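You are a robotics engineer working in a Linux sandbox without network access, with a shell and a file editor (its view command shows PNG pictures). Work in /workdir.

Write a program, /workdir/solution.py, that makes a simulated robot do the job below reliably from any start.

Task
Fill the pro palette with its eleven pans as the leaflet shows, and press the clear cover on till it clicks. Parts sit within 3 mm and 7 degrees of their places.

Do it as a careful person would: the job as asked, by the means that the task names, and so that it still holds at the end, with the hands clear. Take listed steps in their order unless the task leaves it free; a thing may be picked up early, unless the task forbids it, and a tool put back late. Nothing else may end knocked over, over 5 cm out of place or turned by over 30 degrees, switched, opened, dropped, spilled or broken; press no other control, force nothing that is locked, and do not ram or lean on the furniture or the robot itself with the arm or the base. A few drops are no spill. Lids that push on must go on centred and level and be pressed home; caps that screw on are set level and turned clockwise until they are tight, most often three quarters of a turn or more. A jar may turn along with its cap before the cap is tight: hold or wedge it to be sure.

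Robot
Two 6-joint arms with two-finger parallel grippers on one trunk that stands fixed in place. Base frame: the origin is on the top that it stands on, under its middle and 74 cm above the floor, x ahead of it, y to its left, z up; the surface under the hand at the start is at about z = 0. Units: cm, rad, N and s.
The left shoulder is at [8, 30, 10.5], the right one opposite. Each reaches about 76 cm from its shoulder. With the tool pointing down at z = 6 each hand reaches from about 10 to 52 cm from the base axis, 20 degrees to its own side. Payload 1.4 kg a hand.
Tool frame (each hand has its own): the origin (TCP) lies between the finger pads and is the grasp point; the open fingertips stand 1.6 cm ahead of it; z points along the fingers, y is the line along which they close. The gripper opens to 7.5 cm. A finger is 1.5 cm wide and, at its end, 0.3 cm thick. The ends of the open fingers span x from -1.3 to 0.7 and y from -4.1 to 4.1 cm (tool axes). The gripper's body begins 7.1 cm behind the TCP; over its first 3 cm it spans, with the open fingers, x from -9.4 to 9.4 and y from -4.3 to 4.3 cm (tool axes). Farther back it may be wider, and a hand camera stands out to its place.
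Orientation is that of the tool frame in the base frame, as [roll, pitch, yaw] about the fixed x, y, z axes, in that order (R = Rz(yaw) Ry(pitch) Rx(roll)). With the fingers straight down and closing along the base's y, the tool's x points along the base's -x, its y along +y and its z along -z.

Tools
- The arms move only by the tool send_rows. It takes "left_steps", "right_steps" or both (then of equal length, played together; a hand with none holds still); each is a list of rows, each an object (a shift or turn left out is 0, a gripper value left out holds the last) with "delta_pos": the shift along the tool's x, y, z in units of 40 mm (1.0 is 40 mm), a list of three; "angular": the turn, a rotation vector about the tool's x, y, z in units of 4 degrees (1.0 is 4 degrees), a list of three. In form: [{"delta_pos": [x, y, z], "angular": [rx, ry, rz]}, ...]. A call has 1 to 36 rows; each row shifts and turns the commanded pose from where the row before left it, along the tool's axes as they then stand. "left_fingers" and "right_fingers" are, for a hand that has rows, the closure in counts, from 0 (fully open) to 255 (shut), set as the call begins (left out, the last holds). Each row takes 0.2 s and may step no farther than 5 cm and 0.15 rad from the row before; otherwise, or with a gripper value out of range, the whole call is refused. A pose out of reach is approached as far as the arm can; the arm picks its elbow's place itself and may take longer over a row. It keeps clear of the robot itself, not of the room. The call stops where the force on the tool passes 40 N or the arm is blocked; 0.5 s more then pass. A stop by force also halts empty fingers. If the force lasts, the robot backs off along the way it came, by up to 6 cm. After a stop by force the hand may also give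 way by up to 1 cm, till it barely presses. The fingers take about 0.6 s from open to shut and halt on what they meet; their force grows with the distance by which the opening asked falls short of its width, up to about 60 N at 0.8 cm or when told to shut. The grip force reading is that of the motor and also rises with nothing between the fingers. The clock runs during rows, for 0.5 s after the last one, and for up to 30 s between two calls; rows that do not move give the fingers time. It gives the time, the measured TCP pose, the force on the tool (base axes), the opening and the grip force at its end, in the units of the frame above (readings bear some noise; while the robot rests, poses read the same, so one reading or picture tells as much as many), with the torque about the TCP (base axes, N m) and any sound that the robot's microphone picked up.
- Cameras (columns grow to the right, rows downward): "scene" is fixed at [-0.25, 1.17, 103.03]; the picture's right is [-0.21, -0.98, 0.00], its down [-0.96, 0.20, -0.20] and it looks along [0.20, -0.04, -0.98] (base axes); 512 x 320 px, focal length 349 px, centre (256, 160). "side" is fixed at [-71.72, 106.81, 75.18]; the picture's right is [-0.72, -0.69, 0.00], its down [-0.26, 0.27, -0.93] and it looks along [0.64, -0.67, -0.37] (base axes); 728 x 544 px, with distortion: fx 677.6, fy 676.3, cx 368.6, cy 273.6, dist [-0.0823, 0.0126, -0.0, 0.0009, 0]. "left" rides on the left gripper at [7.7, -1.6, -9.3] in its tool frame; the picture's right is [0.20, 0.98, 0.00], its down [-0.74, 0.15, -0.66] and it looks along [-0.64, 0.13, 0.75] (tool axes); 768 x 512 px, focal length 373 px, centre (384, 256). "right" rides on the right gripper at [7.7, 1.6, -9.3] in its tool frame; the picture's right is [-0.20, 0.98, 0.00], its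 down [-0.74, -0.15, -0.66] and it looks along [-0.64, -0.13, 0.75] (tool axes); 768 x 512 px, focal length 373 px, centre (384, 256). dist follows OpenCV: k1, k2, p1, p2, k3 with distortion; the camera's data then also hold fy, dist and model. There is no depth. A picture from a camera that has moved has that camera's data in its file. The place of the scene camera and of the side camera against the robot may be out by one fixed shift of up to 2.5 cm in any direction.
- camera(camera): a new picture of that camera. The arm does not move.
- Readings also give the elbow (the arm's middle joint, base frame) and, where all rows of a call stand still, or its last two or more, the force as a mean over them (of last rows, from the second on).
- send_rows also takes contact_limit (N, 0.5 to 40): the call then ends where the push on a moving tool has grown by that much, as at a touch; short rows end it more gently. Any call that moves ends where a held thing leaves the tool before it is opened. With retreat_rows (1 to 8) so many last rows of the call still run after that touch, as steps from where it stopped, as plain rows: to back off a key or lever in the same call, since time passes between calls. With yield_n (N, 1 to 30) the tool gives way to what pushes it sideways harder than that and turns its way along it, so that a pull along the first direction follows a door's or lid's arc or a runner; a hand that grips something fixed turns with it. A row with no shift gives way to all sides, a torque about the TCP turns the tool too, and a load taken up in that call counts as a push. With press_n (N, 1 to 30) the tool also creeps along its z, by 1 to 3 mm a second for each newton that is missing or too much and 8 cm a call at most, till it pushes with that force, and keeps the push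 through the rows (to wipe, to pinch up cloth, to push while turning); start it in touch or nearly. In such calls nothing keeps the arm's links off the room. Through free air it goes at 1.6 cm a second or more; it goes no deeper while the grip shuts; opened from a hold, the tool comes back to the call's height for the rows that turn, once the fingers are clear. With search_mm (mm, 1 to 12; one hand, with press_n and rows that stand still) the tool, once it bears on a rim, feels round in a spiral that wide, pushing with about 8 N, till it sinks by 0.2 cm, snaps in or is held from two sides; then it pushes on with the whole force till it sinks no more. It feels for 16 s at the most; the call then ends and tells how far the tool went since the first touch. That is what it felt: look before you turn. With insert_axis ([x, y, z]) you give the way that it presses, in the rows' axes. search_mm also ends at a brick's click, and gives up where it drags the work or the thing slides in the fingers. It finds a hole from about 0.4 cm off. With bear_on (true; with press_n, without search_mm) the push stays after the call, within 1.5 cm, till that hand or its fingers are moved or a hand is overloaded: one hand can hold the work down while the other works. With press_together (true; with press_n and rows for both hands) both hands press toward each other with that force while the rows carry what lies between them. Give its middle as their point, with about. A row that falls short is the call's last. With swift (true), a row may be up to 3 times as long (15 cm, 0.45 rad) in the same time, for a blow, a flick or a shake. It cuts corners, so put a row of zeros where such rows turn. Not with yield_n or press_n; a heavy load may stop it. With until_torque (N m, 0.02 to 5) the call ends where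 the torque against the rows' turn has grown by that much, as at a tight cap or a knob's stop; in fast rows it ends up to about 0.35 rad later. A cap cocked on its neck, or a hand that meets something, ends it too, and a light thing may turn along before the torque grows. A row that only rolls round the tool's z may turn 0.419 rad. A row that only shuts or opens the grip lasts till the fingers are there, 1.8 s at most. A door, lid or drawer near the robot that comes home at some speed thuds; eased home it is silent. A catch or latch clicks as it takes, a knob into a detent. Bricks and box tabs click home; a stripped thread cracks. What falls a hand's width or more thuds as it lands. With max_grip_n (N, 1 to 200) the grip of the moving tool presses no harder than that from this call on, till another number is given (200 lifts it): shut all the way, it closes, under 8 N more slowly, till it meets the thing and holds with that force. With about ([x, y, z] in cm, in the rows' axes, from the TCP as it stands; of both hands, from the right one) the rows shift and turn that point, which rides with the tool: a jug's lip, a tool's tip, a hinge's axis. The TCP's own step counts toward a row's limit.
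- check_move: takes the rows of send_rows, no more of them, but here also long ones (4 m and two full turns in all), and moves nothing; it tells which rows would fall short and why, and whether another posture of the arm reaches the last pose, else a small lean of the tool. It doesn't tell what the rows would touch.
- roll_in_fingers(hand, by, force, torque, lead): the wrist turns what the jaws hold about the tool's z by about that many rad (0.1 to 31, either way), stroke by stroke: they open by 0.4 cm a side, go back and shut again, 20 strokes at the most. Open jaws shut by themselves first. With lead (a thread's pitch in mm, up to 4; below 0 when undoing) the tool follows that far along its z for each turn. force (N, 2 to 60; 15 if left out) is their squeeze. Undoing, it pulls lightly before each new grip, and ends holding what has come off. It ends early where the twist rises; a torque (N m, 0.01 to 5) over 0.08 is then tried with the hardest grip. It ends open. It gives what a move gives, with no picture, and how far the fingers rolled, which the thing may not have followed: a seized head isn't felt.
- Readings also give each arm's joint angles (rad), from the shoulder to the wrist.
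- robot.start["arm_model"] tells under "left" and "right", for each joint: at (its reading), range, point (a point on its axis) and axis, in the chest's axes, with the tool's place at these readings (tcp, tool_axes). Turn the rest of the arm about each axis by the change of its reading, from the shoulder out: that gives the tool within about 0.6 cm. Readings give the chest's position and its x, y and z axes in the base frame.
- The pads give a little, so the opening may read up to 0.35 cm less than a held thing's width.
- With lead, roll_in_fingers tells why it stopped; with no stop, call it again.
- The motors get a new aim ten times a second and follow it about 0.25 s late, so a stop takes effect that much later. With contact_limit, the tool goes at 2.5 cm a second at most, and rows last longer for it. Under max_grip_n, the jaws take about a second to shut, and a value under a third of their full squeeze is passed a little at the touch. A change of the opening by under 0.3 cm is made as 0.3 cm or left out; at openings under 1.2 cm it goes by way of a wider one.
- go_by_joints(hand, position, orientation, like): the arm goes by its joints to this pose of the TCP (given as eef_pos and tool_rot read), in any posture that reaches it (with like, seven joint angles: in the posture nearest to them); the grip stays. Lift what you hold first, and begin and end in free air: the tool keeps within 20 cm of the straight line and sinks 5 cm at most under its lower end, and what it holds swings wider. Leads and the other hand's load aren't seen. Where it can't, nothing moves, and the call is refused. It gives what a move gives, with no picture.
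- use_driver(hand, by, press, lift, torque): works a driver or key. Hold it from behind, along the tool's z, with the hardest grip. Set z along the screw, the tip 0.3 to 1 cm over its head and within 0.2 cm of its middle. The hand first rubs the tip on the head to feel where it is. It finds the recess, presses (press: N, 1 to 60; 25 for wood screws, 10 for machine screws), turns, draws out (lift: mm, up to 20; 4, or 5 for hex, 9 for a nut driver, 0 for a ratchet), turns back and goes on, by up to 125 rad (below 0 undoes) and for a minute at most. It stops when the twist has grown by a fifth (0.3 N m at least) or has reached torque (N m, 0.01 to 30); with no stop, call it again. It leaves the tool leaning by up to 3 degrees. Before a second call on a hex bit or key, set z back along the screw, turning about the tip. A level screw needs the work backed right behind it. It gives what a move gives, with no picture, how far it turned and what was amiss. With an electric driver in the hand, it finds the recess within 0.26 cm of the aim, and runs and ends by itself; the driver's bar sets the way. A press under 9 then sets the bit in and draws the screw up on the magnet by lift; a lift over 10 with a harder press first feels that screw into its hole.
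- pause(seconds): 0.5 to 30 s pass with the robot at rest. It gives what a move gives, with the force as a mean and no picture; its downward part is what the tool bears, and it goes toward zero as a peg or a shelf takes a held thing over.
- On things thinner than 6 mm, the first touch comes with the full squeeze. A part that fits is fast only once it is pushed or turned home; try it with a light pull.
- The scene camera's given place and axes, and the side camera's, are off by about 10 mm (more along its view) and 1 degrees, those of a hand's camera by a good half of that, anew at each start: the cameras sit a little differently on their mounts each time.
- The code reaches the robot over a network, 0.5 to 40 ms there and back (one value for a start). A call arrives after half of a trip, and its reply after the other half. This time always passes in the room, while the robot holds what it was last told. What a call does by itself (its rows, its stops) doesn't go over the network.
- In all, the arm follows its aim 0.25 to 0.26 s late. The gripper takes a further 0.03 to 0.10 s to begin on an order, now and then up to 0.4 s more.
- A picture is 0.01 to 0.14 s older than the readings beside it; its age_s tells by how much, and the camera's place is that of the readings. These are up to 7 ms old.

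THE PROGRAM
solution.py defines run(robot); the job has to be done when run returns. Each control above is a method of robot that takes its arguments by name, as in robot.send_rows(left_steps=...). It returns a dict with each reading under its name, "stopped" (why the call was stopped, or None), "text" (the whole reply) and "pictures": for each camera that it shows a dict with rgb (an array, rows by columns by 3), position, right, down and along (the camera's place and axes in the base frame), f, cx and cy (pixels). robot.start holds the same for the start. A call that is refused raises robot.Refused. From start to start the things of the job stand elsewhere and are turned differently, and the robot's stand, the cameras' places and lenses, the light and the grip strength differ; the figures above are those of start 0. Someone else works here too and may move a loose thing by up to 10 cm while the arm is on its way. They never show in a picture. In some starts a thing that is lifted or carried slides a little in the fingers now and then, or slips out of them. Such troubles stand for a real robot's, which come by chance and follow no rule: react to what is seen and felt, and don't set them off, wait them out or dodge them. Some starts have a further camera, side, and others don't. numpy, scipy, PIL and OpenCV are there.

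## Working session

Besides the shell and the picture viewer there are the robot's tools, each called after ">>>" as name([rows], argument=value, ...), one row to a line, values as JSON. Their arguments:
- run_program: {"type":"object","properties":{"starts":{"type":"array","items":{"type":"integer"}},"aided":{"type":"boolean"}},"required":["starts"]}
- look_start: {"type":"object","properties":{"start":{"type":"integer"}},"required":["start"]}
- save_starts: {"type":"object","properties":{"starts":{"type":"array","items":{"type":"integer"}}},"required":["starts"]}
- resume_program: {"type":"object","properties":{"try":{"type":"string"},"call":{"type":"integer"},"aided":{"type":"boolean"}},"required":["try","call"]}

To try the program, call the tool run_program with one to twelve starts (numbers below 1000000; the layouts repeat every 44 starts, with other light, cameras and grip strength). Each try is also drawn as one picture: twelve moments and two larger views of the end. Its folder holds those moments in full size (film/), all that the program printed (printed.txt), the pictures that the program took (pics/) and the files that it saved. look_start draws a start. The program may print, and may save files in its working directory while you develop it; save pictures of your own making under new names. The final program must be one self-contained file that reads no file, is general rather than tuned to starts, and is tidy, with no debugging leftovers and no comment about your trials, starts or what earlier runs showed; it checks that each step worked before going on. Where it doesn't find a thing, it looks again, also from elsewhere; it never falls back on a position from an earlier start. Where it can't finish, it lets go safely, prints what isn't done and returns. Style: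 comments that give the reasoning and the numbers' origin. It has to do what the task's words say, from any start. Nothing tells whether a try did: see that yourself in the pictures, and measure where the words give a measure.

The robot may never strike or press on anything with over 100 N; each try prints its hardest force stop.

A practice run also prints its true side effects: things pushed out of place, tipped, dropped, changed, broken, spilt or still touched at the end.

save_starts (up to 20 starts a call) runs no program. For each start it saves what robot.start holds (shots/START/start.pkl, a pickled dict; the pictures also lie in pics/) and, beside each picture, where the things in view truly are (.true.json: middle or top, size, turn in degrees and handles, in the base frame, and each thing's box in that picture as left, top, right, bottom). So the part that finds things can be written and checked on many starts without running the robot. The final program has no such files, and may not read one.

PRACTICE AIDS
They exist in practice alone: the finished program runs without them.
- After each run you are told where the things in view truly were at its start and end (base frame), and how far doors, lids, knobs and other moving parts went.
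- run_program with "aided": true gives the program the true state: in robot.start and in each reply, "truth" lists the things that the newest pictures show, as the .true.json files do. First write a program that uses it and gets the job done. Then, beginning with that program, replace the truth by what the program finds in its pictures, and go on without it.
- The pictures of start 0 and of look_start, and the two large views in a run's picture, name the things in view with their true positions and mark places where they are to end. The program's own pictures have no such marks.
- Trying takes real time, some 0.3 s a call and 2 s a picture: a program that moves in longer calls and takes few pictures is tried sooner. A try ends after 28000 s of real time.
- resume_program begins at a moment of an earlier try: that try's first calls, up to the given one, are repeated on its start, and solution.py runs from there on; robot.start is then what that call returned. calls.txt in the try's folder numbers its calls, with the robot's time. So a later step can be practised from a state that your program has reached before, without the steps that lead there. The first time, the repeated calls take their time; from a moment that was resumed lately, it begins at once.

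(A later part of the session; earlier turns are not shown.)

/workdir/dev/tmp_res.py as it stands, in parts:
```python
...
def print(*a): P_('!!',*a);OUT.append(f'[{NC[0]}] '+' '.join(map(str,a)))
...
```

View /workdir/dev/a.png

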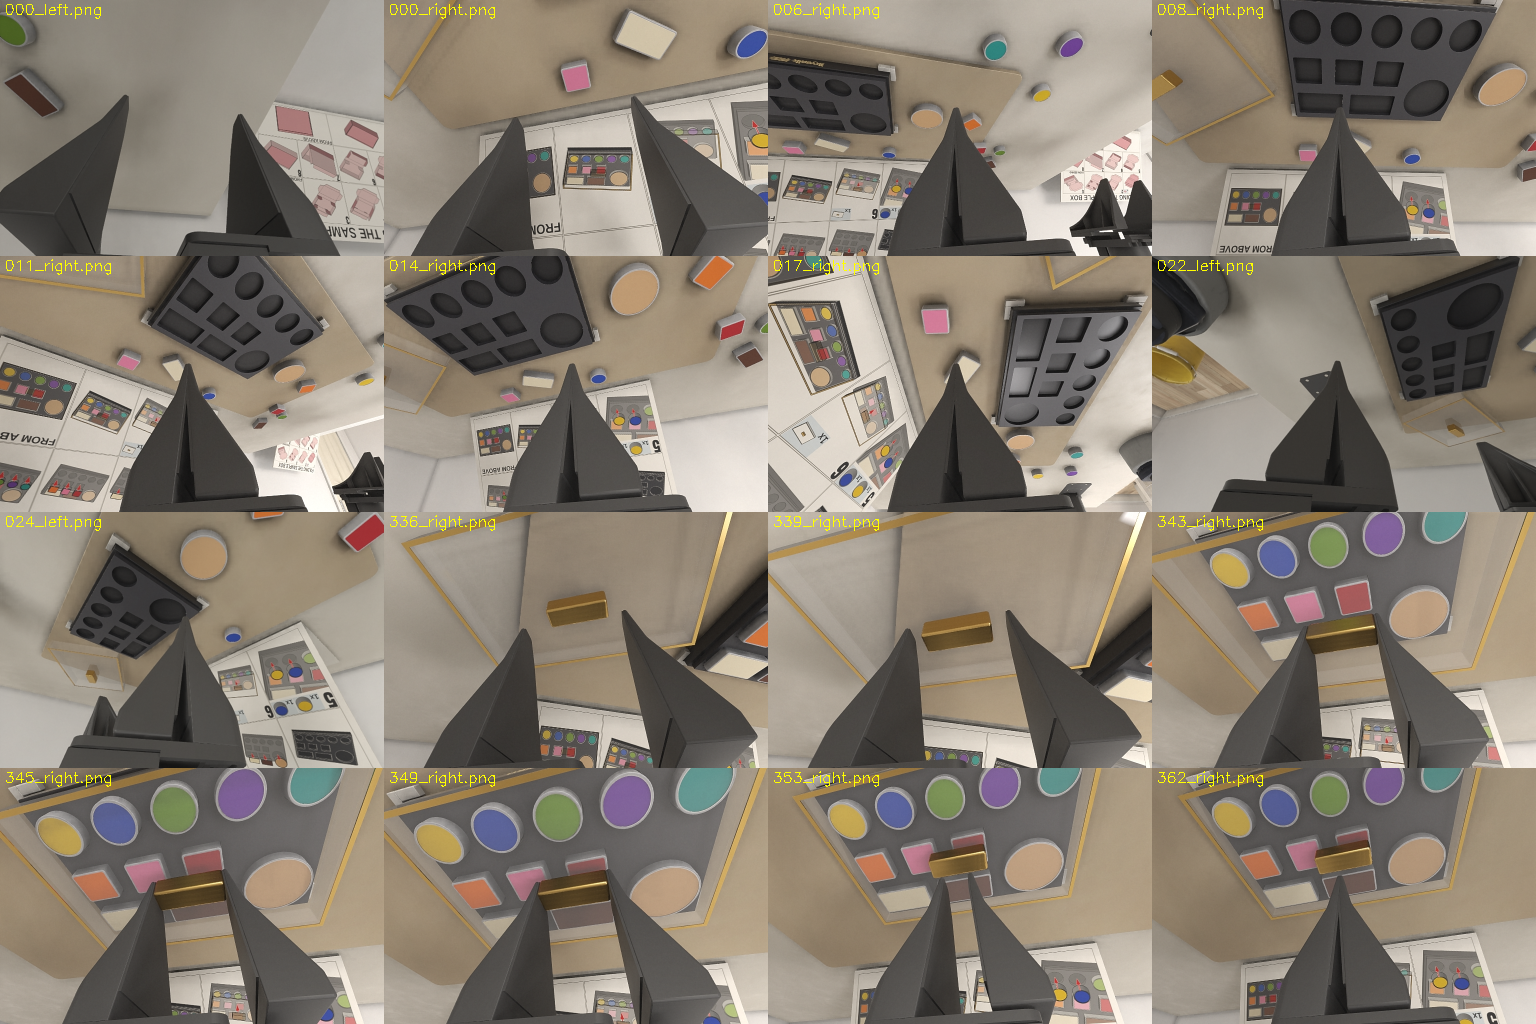

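>>> run_program(starts=[2036,2037,2038,2039,2040,2041,2042,2043,2044,2045,2046,2047])

```text
start 2036: the program ran to its end; ended at 607 s after 331 calls; force stops 0; side effects: none; picture: runs/037_start2036/film.png
truly, at the start (base frame, cm): face powder pan middle [43.0, -4.7, 1.5], turned 16.0 degrees; contour pan middle [9.8, -1.2, 0.7], turned -8.0 degrees; highlighter pan middle [41.4, -21.7, 1.5], turned -90.0 degrees; red lip pan middle [8.2, 7.7, 0.7], turned 11.0 degrees; pink lip pan middle [44.5, -40.6, 1.5], turned -179.0 degrees; orange lip pan middle [46.4, 5.6, 1.2], turned 32.0 degrees; teal shadow pan middle [44.4, -32.4, 1.5], turned 111.0 degrees; purple shadow pan middle [37.9, 13.0, 0.7], turned -97.0 degrees; green shadow pan middle [28.7, 15.8, 0.7], turned -49.0 degrees; blue shadow pan middle [19.7, 8.8, 1.1], turned -63.0 degrees; yellow shadow pan middle [34.5, 2.6, 1.5], turned -152.0 degrees; palette cover middle [24.4, -45.4, 2.4], turned 17.0 degrees; beige work board middle [31.6, -20.5, 0.7], turned -90.0 degrees; pro palette middle [26.6, -20.5, 1.8], turned -90.0 degrees; palette leaflet middle [59.3, -24.0, 13.3], turned -87.0 degrees
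truly, at the end (base frame, cm): face powder pan middle [29.6, -14.3, 2.9], turned 46.0 degrees; contour pan middle [30.7, -20.7, 2.9], turned 90.0 degrees; highlighter pan middle [30.7, -26.9, 2.9], turned -90.0 degrees; red lip pan middle [26.6, -19.5, 2.9], turned -90.0 degrees; pink lip pan middle [26.6, -23.8, 2.9], turned -90.0 degrees; orange lip pan middle [26.6, -28.1, 2.9], turned 0.0 degrees; teal shadow pan middle [22.4, -12.9, 2.9], turned -143.0 degrees; purple shadow pan middle [22.4, -16.7, 2.9], turned -142.0 degrees; green shadow pan middle [22.4, -20.5, 2.9], turned -154.0 degrees; blue shadow pan middle [22.4, -24.3, 2.9], turned -79.0 degrees; yellow shadow pan middle [22.4, -28.1, 2.9], turned 88.0 degrees; palette cover middle [26.6, -20.5, 3.9], turned 90.0 degrees; pro palette middle [26.6, -20.5, 1.8], turned -90.0 degrees; beige work board middle [31.6, -20.5, 0.7], turned -90.0 degrees; palette leaflet middle [59.3, -24.0, 13.3], turned -87.0 degrees
The palette is filled and its cover has clicked on.

start 2037: the program ran to its end; ended at 562 s after 313 calls; force stops 0; side effects: none; picture: runs/037_start2037/film.png
truly, at the start (base frame, cm): face powder pan middle [35.5, 2.4, 1.5], turned -37.0 degrees; contour pan middle [41.4, -13.0, 1.5], turned -90.0 degrees; highlighter pan middle [40.5, -22.1, 1.5], turned -173.0 degrees; red lip pan middle [16.9, 8.7, 1.1], turned -1.0 degrees; pink lip pan middle [45.3, -34.5, 1.5], turned 178.0 degrees; orange lip pan middle [51.6, 7.9, 0.7], turned -179.0 degrees; teal shadow pan middle [37.5, 12.1, 0.7], turned -35.0 degrees; purple shadow pan middle [22.8, 10.4, 0.7], turned 13.0 degrees; green shadow pan middle [31.8, 14.5, 0.7], turned 16.0 degrees; blue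 shadow pan middle [26.5, 0.1, 1.5], turned -36.0 degrees; yellow shadow pan middle [28.1, -7.1, 1.5], turned -3.0 degrees; palette cover middle [31.6, -40.5, 2.5], turned -180.0 degrees; beige work board middle [31.6, -20.5, 0.7], turned -90.0 degrees; pro palette middle [26.6, -20.5, 1.8], turned -90.0 degrees; palette leaflet middle [58.9, -20.4, 13.3], turned -89.0 degrees
truly, at the end (base frame, cm): face powder pan middle [29.6, -14.2, 2.9], turned -112.0 degrees; contour pan middle [30.7, -20.7, 2.9], turned -90.0 degrees; highlighter pan middle [30.7, -26.9, 2.9], turned 90.0 degrees; red lip pan middle [26.6, -19.5, 2.9], turned -90.0 degrees; pink lip pan middle [26.6, -23.8, 2.9], turned -91.0 degrees; orange lip pan middle [26.6, -28.1, 2.9], turned 0.0 degrees; teal shadow pan middle [22.4, -12.9, 2.9], turned -81.0 degrees; purple shadow pan middle [22.4, -16.7, 2.9], turned 28.0 degrees; green shadow pan middle [22.4, -20.5, 2.9], turned -89.0 degrees; blue shadow pan middle [22.4, -24.3, 2.9], turned -51.0 degrees; yellow shadow pan middle [22.4, -28.1, 2.9], turned -48.0 degrees; palette cover middle [26.6, -20.5, 3.9], turned -90.0 degrees; pro palette middle [26.6, -20.5, 1.8], turned -90.0 degrees; beige work board middle [31.6, -20.5, 0.7], turned -90.0 degrees; palette leaflet middle [58.9, -20.4, 13.3], turned -89.0 degrees
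The palette is filled and its cover has clicked on.

start 2038: the program ran to its end; ended at 591 s after 336 calls; force stops 0; side effects: none; picture: runs/037_start2038/film.png
truly, at the start (base frame, cm): face powder pan middle [47.2, 16.6, 0.7], turned 174.0 degrees; contour pan middle [23.8, 21.2, 0.7], turned 77.0 degrees; highlighter pan middle [38.9, -17.0, 1.5], turned 93.0 degrees; red lip pan middle [39.2, -5.8, 1.5], turned 86.0 degrees; pink lip pan middle [43.8, -5.8, 1.5], turned -149.0 degrees; orange lip pan middle [49.7, 8.9, 0.7], turned -147.0 degrees; teal shadow pan middle [15.4, 6.5, 0.7], turned -45.0 degrees; purple shadow pan middle [30.9, 1.0, 1.5], turned -176.0 degrees; green shadow pan middle [44.2, -13.6, 1.5], turned -93.0 degrees; blue shadow pan middle [43.6, 3.1, 1.5], turned -97.0 degrees; yellow shadow pan middle [8.1, 6.4, 0.7], turned -107.0 degrees; palette cover middle [28.3, -38.9, 2.5], turned -158.0 degrees; beige work board middle [31.6, -15.5, 0.7], turned -90.0 degrees; palette leaflet middle [57.8, -17.1, 13.3], turned -90.0 degrees; pro palette middle [26.6, -15.5, 1.8], turned -90.0 degrees; pressing tile middle [39.1, 35.8, -32.6], turned -90.0 degrees
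truly, at the end (base frame, cm): face powder pan middle [29.6, -9.1, 2.9], turned 129.0 degrees; contour pan middle [30.7, -15.7, 2.9], turned -90.0 degrees; highlighter pan middle [30.7, -21.9, 2.9], turned 90.0 degrees; red lip pan middle [26.5, -14.5, 2.9], turned 90.0 degrees; pink lip pan middle [26.6, -18.8, 2.9], turned 90.0 degrees; orange lip pan middle [26.6, -23.1, 2.9], turned 90.0 degrees; teal shadow pan middle [22.4, -7.9, 2.9], turned -15.0 degrees; purple shadow pan middle [22.4, -11.7, 2.9], turned -176.0 degrees; green shadow pan middle [22.4, -15.5, 2.9], turned 178.0 degrees; blue shadow pan middle [22.3, -19.3, 2.9], turned -172.0 degrees; yellow shadow pan middle [22.4, -23.1, 2.9], turned 178.0 degrees; palette cover middle [26.6, -15.5, 3.9], turned -90.0 degrees; pro palette middle [26.6, -15.5, 1.8], turned -90.0 degrees; beige work board middle [31.6, -15.5, 0.7], turned -90.0 degrees; palette leaflet middle [57.8, -17.1, 13.3], turned -90.0 degrees
Setback: the blue shadow pan can't be seated as it now sits in the fingers
The palette is filled and its cover has clicked on.

start 2039: the program ran to its end; ended at 547 s after 306 calls; force stops 0; side effects: none; picture: runs/037_start2039/film.png
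truly, at the start (base frame, cm): face powder pan middle [42.4, -2.7, 1.5], turned -178.0 degrees; contour pan middle [42.3, -10.0, 1.5], turned -134.0 degrees; highlighter pan middle [41.4, -21.7, 1.5], turned -90.0 degrees; red lip pan middle [49.2, 9.1, 0.7], turned 43.0 degrees; pink lip pan middle [39.0, -33.7, 1.5], turned -80.0 degrees; orange lip pan middle [37.4, 14.3, 0.7], turned -127.0 degrees; teal shadow pan middle [30.7, -4.9, 1.5], turned -49.0 degrees; purple shadow pan middle [29.1, 8.0, 1.3], turned -103.0 degrees; green shadow pan middle [22.2, -2.1, 1.5], turned -65.0 degrees; blue shadow pan middle [11.0, 0.4, 0.7], turned -122.0 degrees; yellow shadow pan middle [16.5, -3.0, 1.1], turned -141.0 degrees; palette cover middle [25.6, -42.8, 2.5], turned 94.0 degrees; beige work board middle [31.6, -20.5, 0.7], turned -90.0 degrees; pro palette middle [26.6, -20.5, 1.8], turned -90.0 degrees; palette leaflet middle [59.1, -21.3, 13.3], turned -87.0 degrees
truly, at the end (base frame, cm): face powder pan middle [29.6, -14.2, 2.9], turned 107.0 degrees; contour pan middle [30.6, -20.6, 2.9], turned -90.0 degrees; highlighter pan middle [30.7, -26.9, 2.9], turned -90.0 degrees; red lip pan middle [26.5, -19.5, 2.9], turned -90.0 degrees; pink lip pan middle [26.6, -23.8, 2.9], turned -90.0 degrees; orange lip pan middle [26.6, -28.1, 2.9], turned 90.0 degrees; teal shadow pan middle [22.4, -12.9, 2.9], turned -48.0 degrees; purple shadow pan middle [22.4, -16.7, 2.9], turned -114.0 degrees; green shadow pan middle [22.4, -20.5, 2.9], turned -94.0 degrees; blue shadow pan middle [22.4, -24.3, 2.9], turned -137.0 degrees; yellow shadow pan middle [22.3, -28.1, 2.9], turned 157.0 degrees; palette cover middle [26.6, -20.5, 3.9], turned 90.0 degrees;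 pro palette middle [26.6, -20.5, 1.8], turned -90.0 degrees; beige work board middle [31.6, -20.5, 0.7], turned -90.0 degrees; palette leaflet middle [59.1, -21.3, 13.3], turned -87.0 degrees
The palette is filled and its cover has clicked on.

start 2040: the program ran to its end; ended at 594 s after 331 calls; force stops 0; side effects: none; picture: runs/037_start2040/film.png
truly, at the start (base frame, cm): face powder pan middle [41.4, 6.5, 1.5], turned -90.0 degrees; contour pan middle [25.5, 12.7, 1.5], turned 148.0 degrees; highlighter pan middle [39.9, -11.6, 1.5], turned -169.0 degrees; red lip pan middle [40.0, 16.5, 1.5], turned 156.0 degrees; pink lip pan middle [36.6, -17.4, 1.5], turned -81.0 degrees; orange lip pan middle [47.4, 17.0, 1.1], turned -61.0 degrees; teal shadow pan middle [40.0, 21.9, 0.7], turned 120.0 degrees; purple shadow pan middle [17.3, 20.6, 0.7], turned 86.0 degrees; green shadow pan middle [10.4, 10.2, 0.7], turned -174.0 degrees; blue shadow pan middle [34.7, 2.9, 1.5], turned -17.0 degrees; yellow shadow pan middle [30.4, 25.0, 0.7], turned 26.0 degrees; palette cover middle [34.2, -34.6, 2.5], turned -38.0 degrees; beige work board middle [31.6, -10.5, 0.7], turned -90.0 degrees; palette leaflet middle [59.1, -13.0, 13.3], turned -90.0 degrees; pro palette middle [26.6, -10.5, 1.8], turned -90.0 degrees; press leaflet middle [60.9, 19.3, -20.7], turned -90.0 degrees
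truly, at the end (base frame, cm): face powder pan middle [29.6, -4.2, 2.9], turned -120.0 degrees; contour pan middle [30.7, -10.7, 2.9], turned -90.0 degrees; highlighter pan middle [30.7, -16.9, 2.9], turned -90.0 degrees; red lip pan middle [26.6, -9.5, 2.9], turned -180.0 degrees; pink lip pan middle [26.6, -13.8, 2.9], turned -90.0 degrees; orange lip pan middle [26.6, -18.1, 2.9], turned 90.0 degrees; teal shadow pan middle [22.4, -2.8, 2.9], turned 75.0 degrees; purple shadow pan middle [22.4, -6.7, 2.9], turned 40.0 degrees; green shadow pan middle [22.3, -10.5, 2.9], turned 171.0 degrees; blue shadow pan middle [22.4, -14.3, 2.9], turned -17.0 degrees; yellow shadow pan middle [22.4, -18.1, 2.9], turned -79.0 degrees; palette cover middle [26.6, -10.5, 3.9], turned -90.0 degrees; pro palette middle [26.6, -10.5, 1.8], turned -90.0 degrees; beige work board middle [31.6, -10.5, 0.7], turned -90.0 degrees; palette leaflet middle [59.1, -13.0, 13.3], turned -90.0 degrees
The palette is filled and its cover has clicked on.

start 2041: the program ran to its end; ended at 494 s after 280 calls; force stops 0; side effects: none; picture: runs/037_start2041/film.png
truly, at the start (base frame, cm): face powder pan middle [38.3, 14.0, 0.7], turned -119.0 degrees; contour pan middle [41.4, -14.2, 1.5], turned -134.0 degrees; highlighter pan middle [39.1, -24.2, 1.5], turned 19.0 degrees; red lip pan middle [40.5, 0.1, 1.5], turned 42.0 degrees; pink lip pan middle [24.4, -42.4, 1.5], turned -50.0 degrees; orange lip pan middle [9.7, 11.4, 0.7], turned 112.0 degrees; teal shadow pan middle [38.1, -6.3, 1.5], turned -136.0 degrees; purple shadow pan middle [13.2, -4.3, 0.7], turned 1.0 degrees; green shadow pan middle [43.6, -31.5, 1.5], turned 29.0 degrees; blue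 shadow pan middle [20.6, 3.9, 1.5], turned -60.0 degrees; yellow shadow pan middle [23.5, 12.5, 0.7], turned 120.0 degrees; palette cover middle [36.4, -46.5, 2.5], turned 94.0 degrees; beige work board middle [31.6, -20.5, 0.7], turned -90.0 degrees; pro palette middle [26.6, -20.5, 1.8], turned -90.0 degrees; palette leaflet middle [58.9, -21.7, 13.3], turned -93.0 degrees
truly, at the end (base frame, cm): face powder pan middle [29.6, -14.2, 2.9], turned -180.0 degrees; contour pan middle [30.7, -20.7, 2.9], turned -90.0 degrees; highlighter pan middle [30.7, -26.9, 2.9], turned 90.0 degrees; red lip pan middle [26.6, -19.5, 2.9], turned 0.0 degrees; pink lip pan middle [26.6, -23.8, 2.9], turned 0.0 degrees; orange lip pan middle [26.5, -28.1, 2.9], turned 90.0 degrees; teal shadow pan middle [22.4, -12.9, 2.9], turned -122.0 degrees; purple shadow pan middle [22.4, -16.7, 2.9], turned -29.0 degrees; green shadow pan middle [22.4, -20.5, 2.9], turned 119.0 degrees; blue shadow pan middle [22.4, -24.3, 2.9], turned -75.0 degrees; yellow shadow pan middle [22.4, -28.1, 2.9], turned 134.0 degrees; palette cover middle [26.6, -20.5, 3.9], turned 90.0 degrees; pro palette middle [26.6, -20.5, 1.8], turned -90.0 degrees; beige work board middle [31.6, -20.5, 0.7], turned -90.0 degrees; palette leaflet middle [58.9, -21.7, 13.3], turned -93.0 degrees
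The palette is filled and its cover has clicked on.

start 2042: the program ran to its end; ended at 666 s after 376 calls; force stops 0; side effects: none; picture: runs/037_start2042/film.png
truly, at the start (base frame, cm): face powder pan middle [41.4, -3.5, 1.5], turned -90.0 degrees; contour pan middle [55.0, 8.2, 0.7], turned 71.0 degrees; highlighter pan middle [36.7, -21.6, 1.5], turned 73.0 degrees; red lip pan middle [31.3, 15.5, 0.7], turned -101.0 degrees; pink lip pan middle [16.7, -28.9, 1.2], turned 118.0 degrees; orange lip pan middle [37.5, 15.9, 0.7], turned -64.0 degrees; teal shadow pan middle [16.5, 0.5, 1.1], turned 0.0 degrees; purple shadow pan middle [10.9, 2.2, 0.7], turned 159.0 degrees; green shadow pan middle [29.1, 3.0, 1.5], turned -100.0 degrees; blue shadow pan middle [22.6, 1.8, 1.5], turned -176.0 degrees; yellow shadow pan middle [34.3, 5.2, 1.5], turned -42.0 degrees; palette cover middle [32.8, -48.4, 2.5], turned 75.0 degrees; beige work board middle [31.6, -20.5, 0.7], turned -90.0 degrees; pro palette middle [26.6, -20.5, 1.8], turned -90.0 degrees; palette leaflet middle [58.9, -20.4, 13.3], turned -87.0 degrees
truly, at the end (base frame, cm): face powder pan middle [29.6, -14.2, 2.9], turned -149.0 degrees; contour pan middle [30.7, -20.7, 2.9], turned -90.0 degrees; highlighter pan middle [30.7, -26.9, 2.9], turned 90.0 degrees; red lip pan middle [26.6, -19.5, 2.9], turned 90.0 degrees; pink lip pan middle [26.6, -23.8, 2.9], turned -90.0 degrees; orange lip pan middle [26.6, -28.1, 2.9], turned 180.0 degrees; teal shadow pan middle [22.4, -12.9, 2.9], turned -29.0 degrees; purple shadow pan middle [22.4, -16.7, 2.9], turned 129.0 degrees; green shadow pan middle [22.3, -20.5, 2.9], turned -129.0 degrees; blue shadow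 pan middle [22.4, -24.3, 2.9], turned 169.0 degrees; yellow shadow pan middle [22.4, -28.1, 2.9], turned -27.0 degrees; palette cover middle [26.6, -20.5, 3.9], turned 90.0 degrees; pro palette middle [26.6, -20.5, 1.8], turned -90.0 degrees; beige work board middle [31.6, -20.5, 0.7], turned -90.0 degrees; palette leaflet middle [58.9, -20.4, 13.3], turned -87.0 degrees
Setback: the fingers didn't get down beside the contour pan
Setback: the fingers didn't get down beside the contour pan
The palette is filled and its cover has clicked on.

start 2043: the program ran to its end; ended at 584 s after 326 calls; force stops 0; side effects: none; picture: runs/037_start2043/film.png
truly, at the start (base frame, cm): face powder pan middle [41.7, 10.2, 1.5], turned -93.0 degrees; contour pan middle [43.2, -21.5, 1.5], turned 44.0 degrees; highlighter pan middle [41.4, -11.7, 1.5], turned -90.0 degrees; red lip pan middle [39.1, 2.8, 1.5], turned 122.0 degrees; pink lip pan middle [36.2, -18.8, 1.5], turned -4.0 degrees; orange lip pan middle [11.4, 5.4, 0.7], turned 170.0 degrees; teal shadow pan middle [32.4, 8.6, 1.5], turned -89.0 degrees; purple shadow pan middle [32.4, 26.7, 0.7], turned -49.0 degrees; green shadow pan middle [40.2, -5.0, 1.5], turned 151.0 degrees; blue shadow pan middle [52.5, 18.9, 0.7], turned 12.0 degrees; yellow shadow pan middle [18.0, 23.9, 0.7], turned -111.0 degrees; palette cover middle [24.3, -33.0, 2.5], turned -157.0 degrees; beige work board middle [31.6, -10.5, 0.7], turned -90.0 degrees; pro palette middle [26.6, -10.5, 1.8], turned -90.0 degrees; palette leaflet middle [57.6, -8.0, 13.3], turned -91.0 degrees
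truly, at the end (base frame, cm): face powder pan middle [29.6, -4.1, 2.9], turned -63.0 degrees; contour pan middle [30.6, -10.7, 2.9], turned 90.0 degrees; highlighter pan middle [30.7, -16.9, 2.9], turned -90.0 degrees; red lip pan middle [26.6, -9.5, 2.9], turned 90.0 degrees; pink lip pan middle [26.6, -13.8, 2.9], turned 0.0 degrees; orange lip pan middle [26.6, -18.1, 2.9], turned 90.0 degrees; teal shadow pan middle [22.4, -2.9, 2.9], turned -104.0 degrees; purple shadow pan middle [22.4, -6.7, 2.9], turned -94.0 degrees; green shadow pan middle [22.4, -10.5, 2.9], turned 172.0 degrees; blue shadow pan middle [22.4, -14.3, 2.9], turned -153.0 degrees; yellow shadow pan middle [22.4, -18.1, 2.9], turned 114.0 degrees; palette cover middle [26.6, -10.5, 3.9], turned -90.0 degrees; pro palette middle [26.6, -10.5, 1.8], turned -90.0 degrees; beige work board middle [31.6, -10.5, 0.7], turned -90.0 degrees; palette leaflet middle [57.6, -8.0, 13.3], turned -91.0 degrees
Setback: the fingers missed the green shadow pan
Setback: the blue shadow pan can't be seated as it now sits in the fingers
The palette is filled and its cover has clicked on.

start 2044: the program ran to its end; ended at 584 s after 325 calls; force stops 0; side effects: none; picture: runs/037_start2044/film.png
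truly, at the start (base frame, cm): face powder pan middle [41.5, 1.9, 1.5], turned 151.0 degrees; contour pan middle [32.3, -2.5, 1.5], turned 144.0 degrees; highlighter pan middle [37.0, -21.6, 1.5], turned 0.0 degrees; red lip pan middle [34.1, 8.1, 1.3], turned 35.0 degrees; pink lip pan middle [44.2, -35.7, 1.5], turned -122.0 degrees; orange lip pan middle [51.8, 3.3, 0.7], turned 114.0 degrees; teal shadow pan middle [36.0, 18.8, 0.7], turned 154.0 degrees; purple shadow pan middle [27.2, 11.6, 0.7], turned 53.0 degrees; green shadow pan middle [20.2, -4.4, 1.5], turned 145.0 degrees; blue shadow pan middle [13.8, 14.9, 0.7], turned 106.0 degrees; yellow shadow pan middle [42.6, -16.9, 1.5], turned -7.0 degrees; palette cover middle [25.8, -44.9, 2.5], turned 134.0 degrees; beige work board middle [31.6, -20.5, 0.7], turned -90.0 degrees; pro palette middle [26.6, -20.5, 1.8], turned -90.0 degrees; palette leaflet middle [59.2, -24.7, 13.3], turned -91.0 degrees
truly, at the end (base frame, cm): face powder pan middle [29.6, -14.2, 2.9], turned -104.0 degrees; contour pan middle [30.7, -20.7, 2.9], turned 90.0 degrees; highlighter pan middle [30.7, -26.9, 2.9], turned 90.0 degrees; red lip pan middle [26.6, -19.5, 2.9], turned 0.0 degrees; pink lip pan middle [26.6, -23.7, 2.9], turned -180.0 degrees; orange lip pan middle [26.6, -28.1, 2.9], turned 0.0 degrees; teal shadow pan middle [22.4, -12.9, 2.9], turned 109.0 degrees; purple shadow pan middle [22.4, -16.7, 2.9], turned 83.0 degrees; green shadow pan middle [22.4, -20.5, 2.9], turned 114.0 degrees; blue shadow pan middle [22.4, -24.3, 2.9], turned 166.0 degrees; yellow shadow pan middle [22.3, -28.1, 2.9], turned -67.0 degrees; palette cover middle [26.6, -20.5, 3.9], turned 90.0 degrees; pro palette middle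 [26.6, -20.5, 1.8], turned -90.0 degrees; beige work board middle [31.6, -20.5, 0.7], turned -90.0 degrees; palette leaflet middle [59.2, -24.7, 13.3], turned -91.0 degrees
The palette is filled and its cover has clicked on.

start 2045: the program ran to its end; ended at 533 s after 289 calls; force stops 0; side effects: none; picture: runs/037_start2045/film.png
truly, at the start (base frame, cm): face powder pan middle [37.2, 18.5, 0.7], turned -174.0 degrees; contour pan middle [13.1, 10.3, 0.7], turned -103.0 degrees; highlighter pan middle [37.6, -23.5, 1.5], turned -35.0 degrees; red lip pan middle [41.7, -7.4, 1.5], turned 18.0 degrees; pink lip pan middle [27.0, -1.6, 1.5], turned -13.0 degrees; orange lip pan middle [21.2, -3.2, 1.5], turned 180.0 degrees; teal shadow pan middle [44.3, -20.2, 1.5], turned 65.0 degrees; purple shadow pan middle [13.8, -1.0, 0.7], turned 62.0 degrees; green shadow pan middle [28.1, 14.3, 0.7], turned -17.0 degrees; blue shadow pan middle [19.8, 16.4, 0.7], turned -113.0 degrees; yellow shadow pan middle [41.4, -0.7, 1.5], turned 30.0 degrees; palette cover middle [33.9, -43.7, 2.5], turned -47.0 degrees; beige work board middle [31.6, -20.5, 0.7], turned -90.0 degrees; pro palette middle [26.6, -20.5, 1.8], turned -90.0 degrees; palette leaflet middle [59.2, -17.4, 13.3], turned -87.0 degrees; pressing tile middle [39.1, 30.8, -32.6], turned -90.0 degrees
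truly, at the end (base frame, cm): face powder pan middle [29.6, -14.2, 2.9], turned 82.0 degrees; contour pan middle [30.7, -20.7, 2.9], turned -90.0 degrees; highlighter pan middle [30.7, -26.9, 2.9], turned -89.0 degrees; red lip pan middle [26.6, -19.4, 2.9], turned -90.0 degrees; pink lip pan middle [26.6, -23.8, 2.9], turned -90.0 degrees; orange lip pan middle [26.6, -28.1, 2.9], turned 90.0 degrees; teal shadow pan middle [22.4, -13.0, 2.9], turned 50.0 degrees; purple shadow pan middle [22.4, -16.7, 2.9], turned 17.0 degrees; green shadow pan middle [22.4, -20.5, 2.9], turned -167.0 degrees; blue shadow pan middle [22.3, -24.3, 2.9], turned 127.0 degrees; yellow shadow pan middle [22.4, -28.1, 2.9], turned -15.0 degrees; palette cover middle [26.6, -20.5, 3.9], turned -90.0 degrees; pro palette middle [26.6, -20.5, 1.8], turned -90.0 degrees; beige work board middle [31.6, -20.5, 0.7], turned -90.0 degrees; palette leaflet middle [59.2, -17.4, 13.3], turned -87.0 degrees
The palette is filled and its cover has clicked on.

start 2046: the program ran to its end; ended at 590 s after 325 calls; force stops 0; side effects: none; picture: runs/037_start2046/film.png
truly, at the start (base frame, cm): face powder pan middle [39.0, -1.8, 1.5], turned 73.0 degrees; contour pan middle [28.2, 5.3, 1.5], turned 148.0 degrees; highlighter pan middle [39.1, -13.7, 1.5], turned 141.0 degrees; red lip pan middle [37.5, 18.3, 1.2], turned 101.0 degrees; pink lip pan middle [37.9, 9.3, 1.5], turned -140.0 degrees; orange lip pan middle [42.4, 25.1, 0.7], turned 9.0 degrees; teal shadow pan middle [16.5, 10.4, 1.1], turned -33.0 degrees; purple shadow pan middle [23.6, 21.4, 0.7], turned 101.0 degrees; green shadow pan middle [29.5, 13.6, 1.5], turned 145.0 degrees; blue shadow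 pan middle [9.5, 11.8, 0.7], turned -22.0 degrees; yellow shadow pan middle [28.2, 23.6, 0.7], turned -95.0 degrees; palette cover middle [26.1, -38.7, 2.3], turned 166.0 degrees; beige work board middle [31.6, -10.5, 0.7], turned -90.0 degrees; pro palette middle [26.6, -10.5, 1.8], turned -90.0 degrees; palette leaflet middle [59.6, -11.5, 13.3], turned -88.0 degrees
truly, at the end (base frame, cm): face powder pan middle [29.5, -4.2, 2.9], turned 73.0 degrees; contour pan middle [30.7, -10.7, 2.9], turned 91.0 degrees; highlighter pan middle [30.7, -16.9, 2.9], turned 90.0 degrees; red lip pan middle [26.6, -9.5, 2.9], turned 0.0 degrees; pink lip pan middle [26.6, -13.7, 2.9], turned 90.0 degrees; orange lip pan middle [26.6, -18.1, 2.9], turned 180.0 degrees; teal shadow pan middle [22.4, -2.9, 2.9], turned -16.0 degrees; purple shadow pan middle [22.4, -6.7, 2.9], turned 70.0 degrees; green shadow pan middle [22.4, -10.5, 2.9], turned 70.0 degrees; blue shadow pan middle [22.4, -14.3, 2.9], turned -7.0 degrees; yellow shadow pan middle [22.4, -18.1, 2.9], turned 160.0 degrees; palette cover middle [26.6, -10.5, 3.9], turned -90.0 degrees; pro palette middle [26.6, -10.5, 1.8], turned -90.0 degrees; beige work board middle [31.6, -10.5, 0.7], turned -90.0 degrees; palette leaflet middle [59.6, -11.5, 13.3], turned -88.0 degrees
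The palette is filled and its cover has clicked on.

start 2047: the program ran to its end; ended at 544 s after 297 calls; force stops 0; side effects: none; picture: runs/037_start2047/film.png
truly, at the start (base frame, cm): face powder pan middle [41.8, 11.9, 0.7], turned 97.0 degrees; contour pan middle [41.4, -13.0, 1.5], turned -90.0 degrees; highlighter pan middle [38.4, -23.2, 1.5], turned -160.0 degrees; red lip pan middle [17.9, 6.4, 1.5], turned -118.0 degrees; pink lip pan middle [41.4, -29.3, 1.5], turned -90.0 degrees; orange lip pan middle [56.9, 5.2, 0.7], turned 120.0 degrees; teal shadow pan middle [36.1, -3.2, 1.5], turned -108.0 degrees; purple shadow pan middle [18.3, 15.2, 0.7], turned -140.0 degrees; green shadow pan middle [35.9, 4.4, 1.5], turned 44.0 degrees; blue shadow pan middle [28.5, 17.1, 0.7], turned 61.0 degrees; yellow shadow pan middle [30.3, -6.2, 1.5], turned -51.0 degrees; palette cover middle [29.9, -45.6, 2.5], turned -95.0 degrees; beige work board middle [31.6, -20.5, 0.7], turned -90.0 degrees; pro palette middle [26.6, -20.5, 1.8], turned -90.0 degrees; palette leaflet middle [58.5, -21.4, 13.3], turned -91.0 degrees
truly, at the end (base frame, cm): face powder pan middle [29.5, -14.2, 2.9], turned 37.0 degrees; contour pan middle [30.7, -20.7, 2.9], turned -90.0 degrees; highlighter pan middle [30.7, -27.0, 2.9], turned -90.0 degrees; red lip pan middle [26.6, -19.5, 2.9], turned -180.0 degrees; pink lip pan middle [26.6, -23.8, 2.9], turned -90.0 degrees; orange lip pan middle [26.6, -28.1, 2.9], turned 90.0 degrees; teal shadow pan middle [22.4, -13.0, 2.9], turned -77.0 degrees; purple shadow pan middle [22.3, -16.7, 2.9], turned -50.0 degrees; green shadow pan middle [22.4, -20.5, 2.9], turned 29.0 degrees; blue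 shadow pan middle [22.4, -24.3, 2.9], turned -14.0 degrees; yellow shadow pan middle [22.3, -28.1, 2.9], turned -96.0 degrees; palette cover middle [26.6, -20.5, 3.9], turned -90.0 degrees; pro palette middle [26.6, -20.5, 1.8], turned -90.0 degrees; beige work board middle [31.6, -20.5, 0.7], turned -90.0 degrees; palette leaflet middle [58.5, -21.4, 13.3], turned -91.0 degrees
The palette is filled and its cover has clicked on.
```

```bash
cd /workdir/runs/037_start2043/pics && python - <<'E'
import glob,cv2,numpy as np
fs=sorted(f for f in glob.glob('*.png') if 'left' in f or 'right' in f)
def green(f):
    im=cv2.imread(f)[100:300,280:490].astype(int);b,g,r=im[...,0],im[...,1],im[...,2]
    return ((g>r+12)&(g>b+40)).sum()
G=[green(f) for f in fs];i=next(i for i,g in enumerate(G) if g>1500 and i>25);print(i,[(f[:5],g) for f,g in zip(fs,G) if g>800])
sel=fs[i-2:i+10]
ims=[cv2.putText(cv2.resize(cv2.imread(f),(384,256)),f,(4,14),0,.5,(0,255,255),1) for f in sel]
cv2.imwrite('/workdir/dev/a.png',np.vstack([np.hstack(ims[i:i+4]) for i in range(0,12,4)]))
E
```

```text
44 [('172_r', np.int64(2175)), ('175_r', np.int64(2325)), ('186_r', np.int64(2187)), ('189_r', np.int64(2500)), ('194_r', np.int64(1305)), ('196_r', np.int64(1066)), ('202_r', np.int64(2294)), ('222_l', np.int64(1019)), ('318_r', np.int64(857)), ('329_r', np.int64(875)), ('346_r', np.int64(1233)), ('356_r', np.int64(2154))]
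```

View /workdir/dev/a.png

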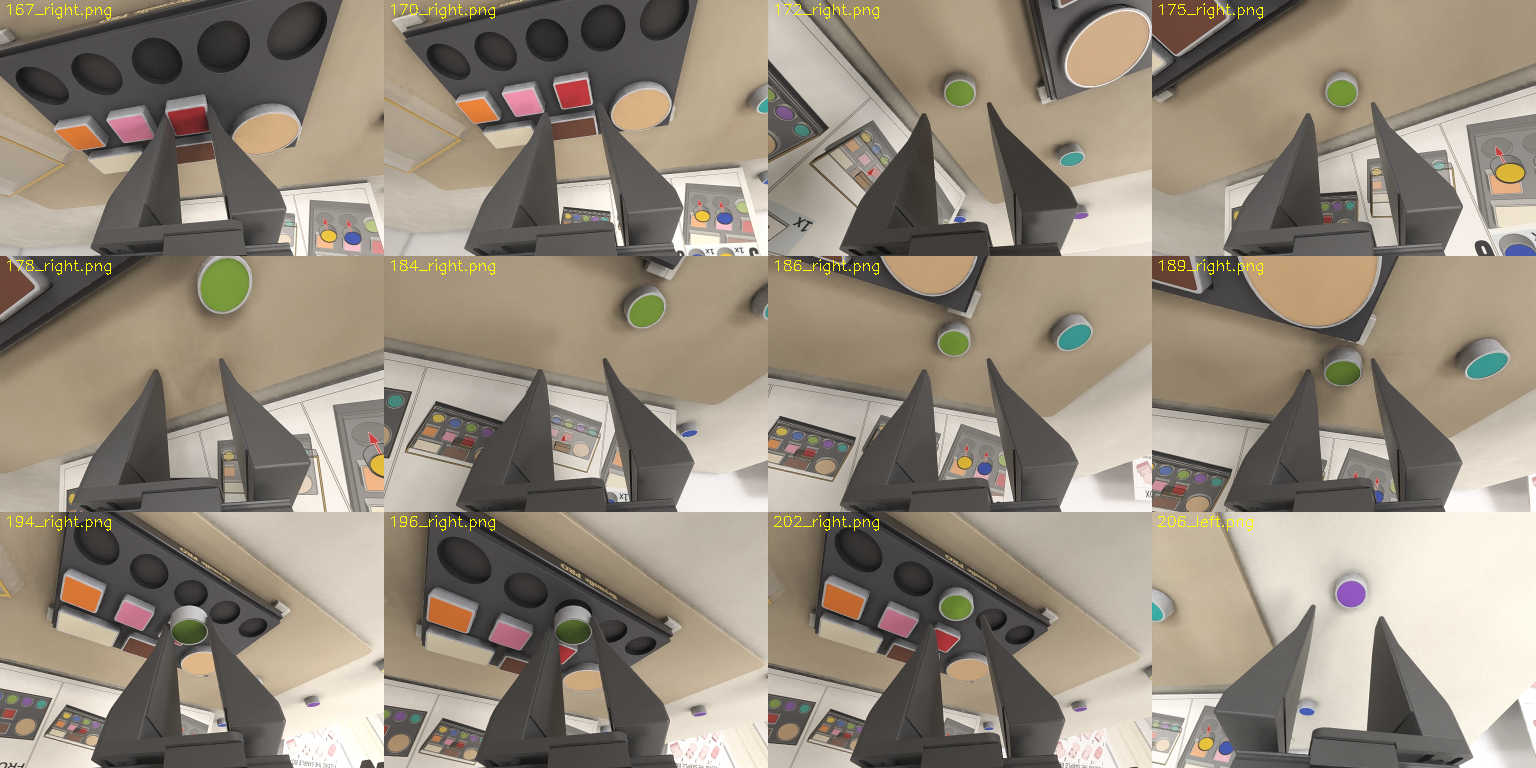

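```bash
cd /workdir; md5sum solution.py runs/036_start1012/solution.py runs/037_start2047/solution.py; cat runs/03[67]_start*/printed.txt | sed -E 's/the [a-z]+( [a-z]+)? pan/a pan/' | sort | uniq -c; grep -l Setback runs/03[67]_start*/printed.txt | wc -l
```

```text
09f8e03a243c0b0f645a03d4f7c7cf99  solution.py
09f8e03a243c0b0f645a03d4f7c7cf99  runs/036_start1012/solution.py
09f8e03a243c0b0f645a03d4f7c7cf99  runs/037_start2047/solution.py
      5 Setback: a pan can't be seated as it now sits in the fingers
      2 Setback: the fingers didn't get down beside a pan
      1 Setback: the fingers missed a pan
     24 The palette is filled and its cover has clicked on.
6
```

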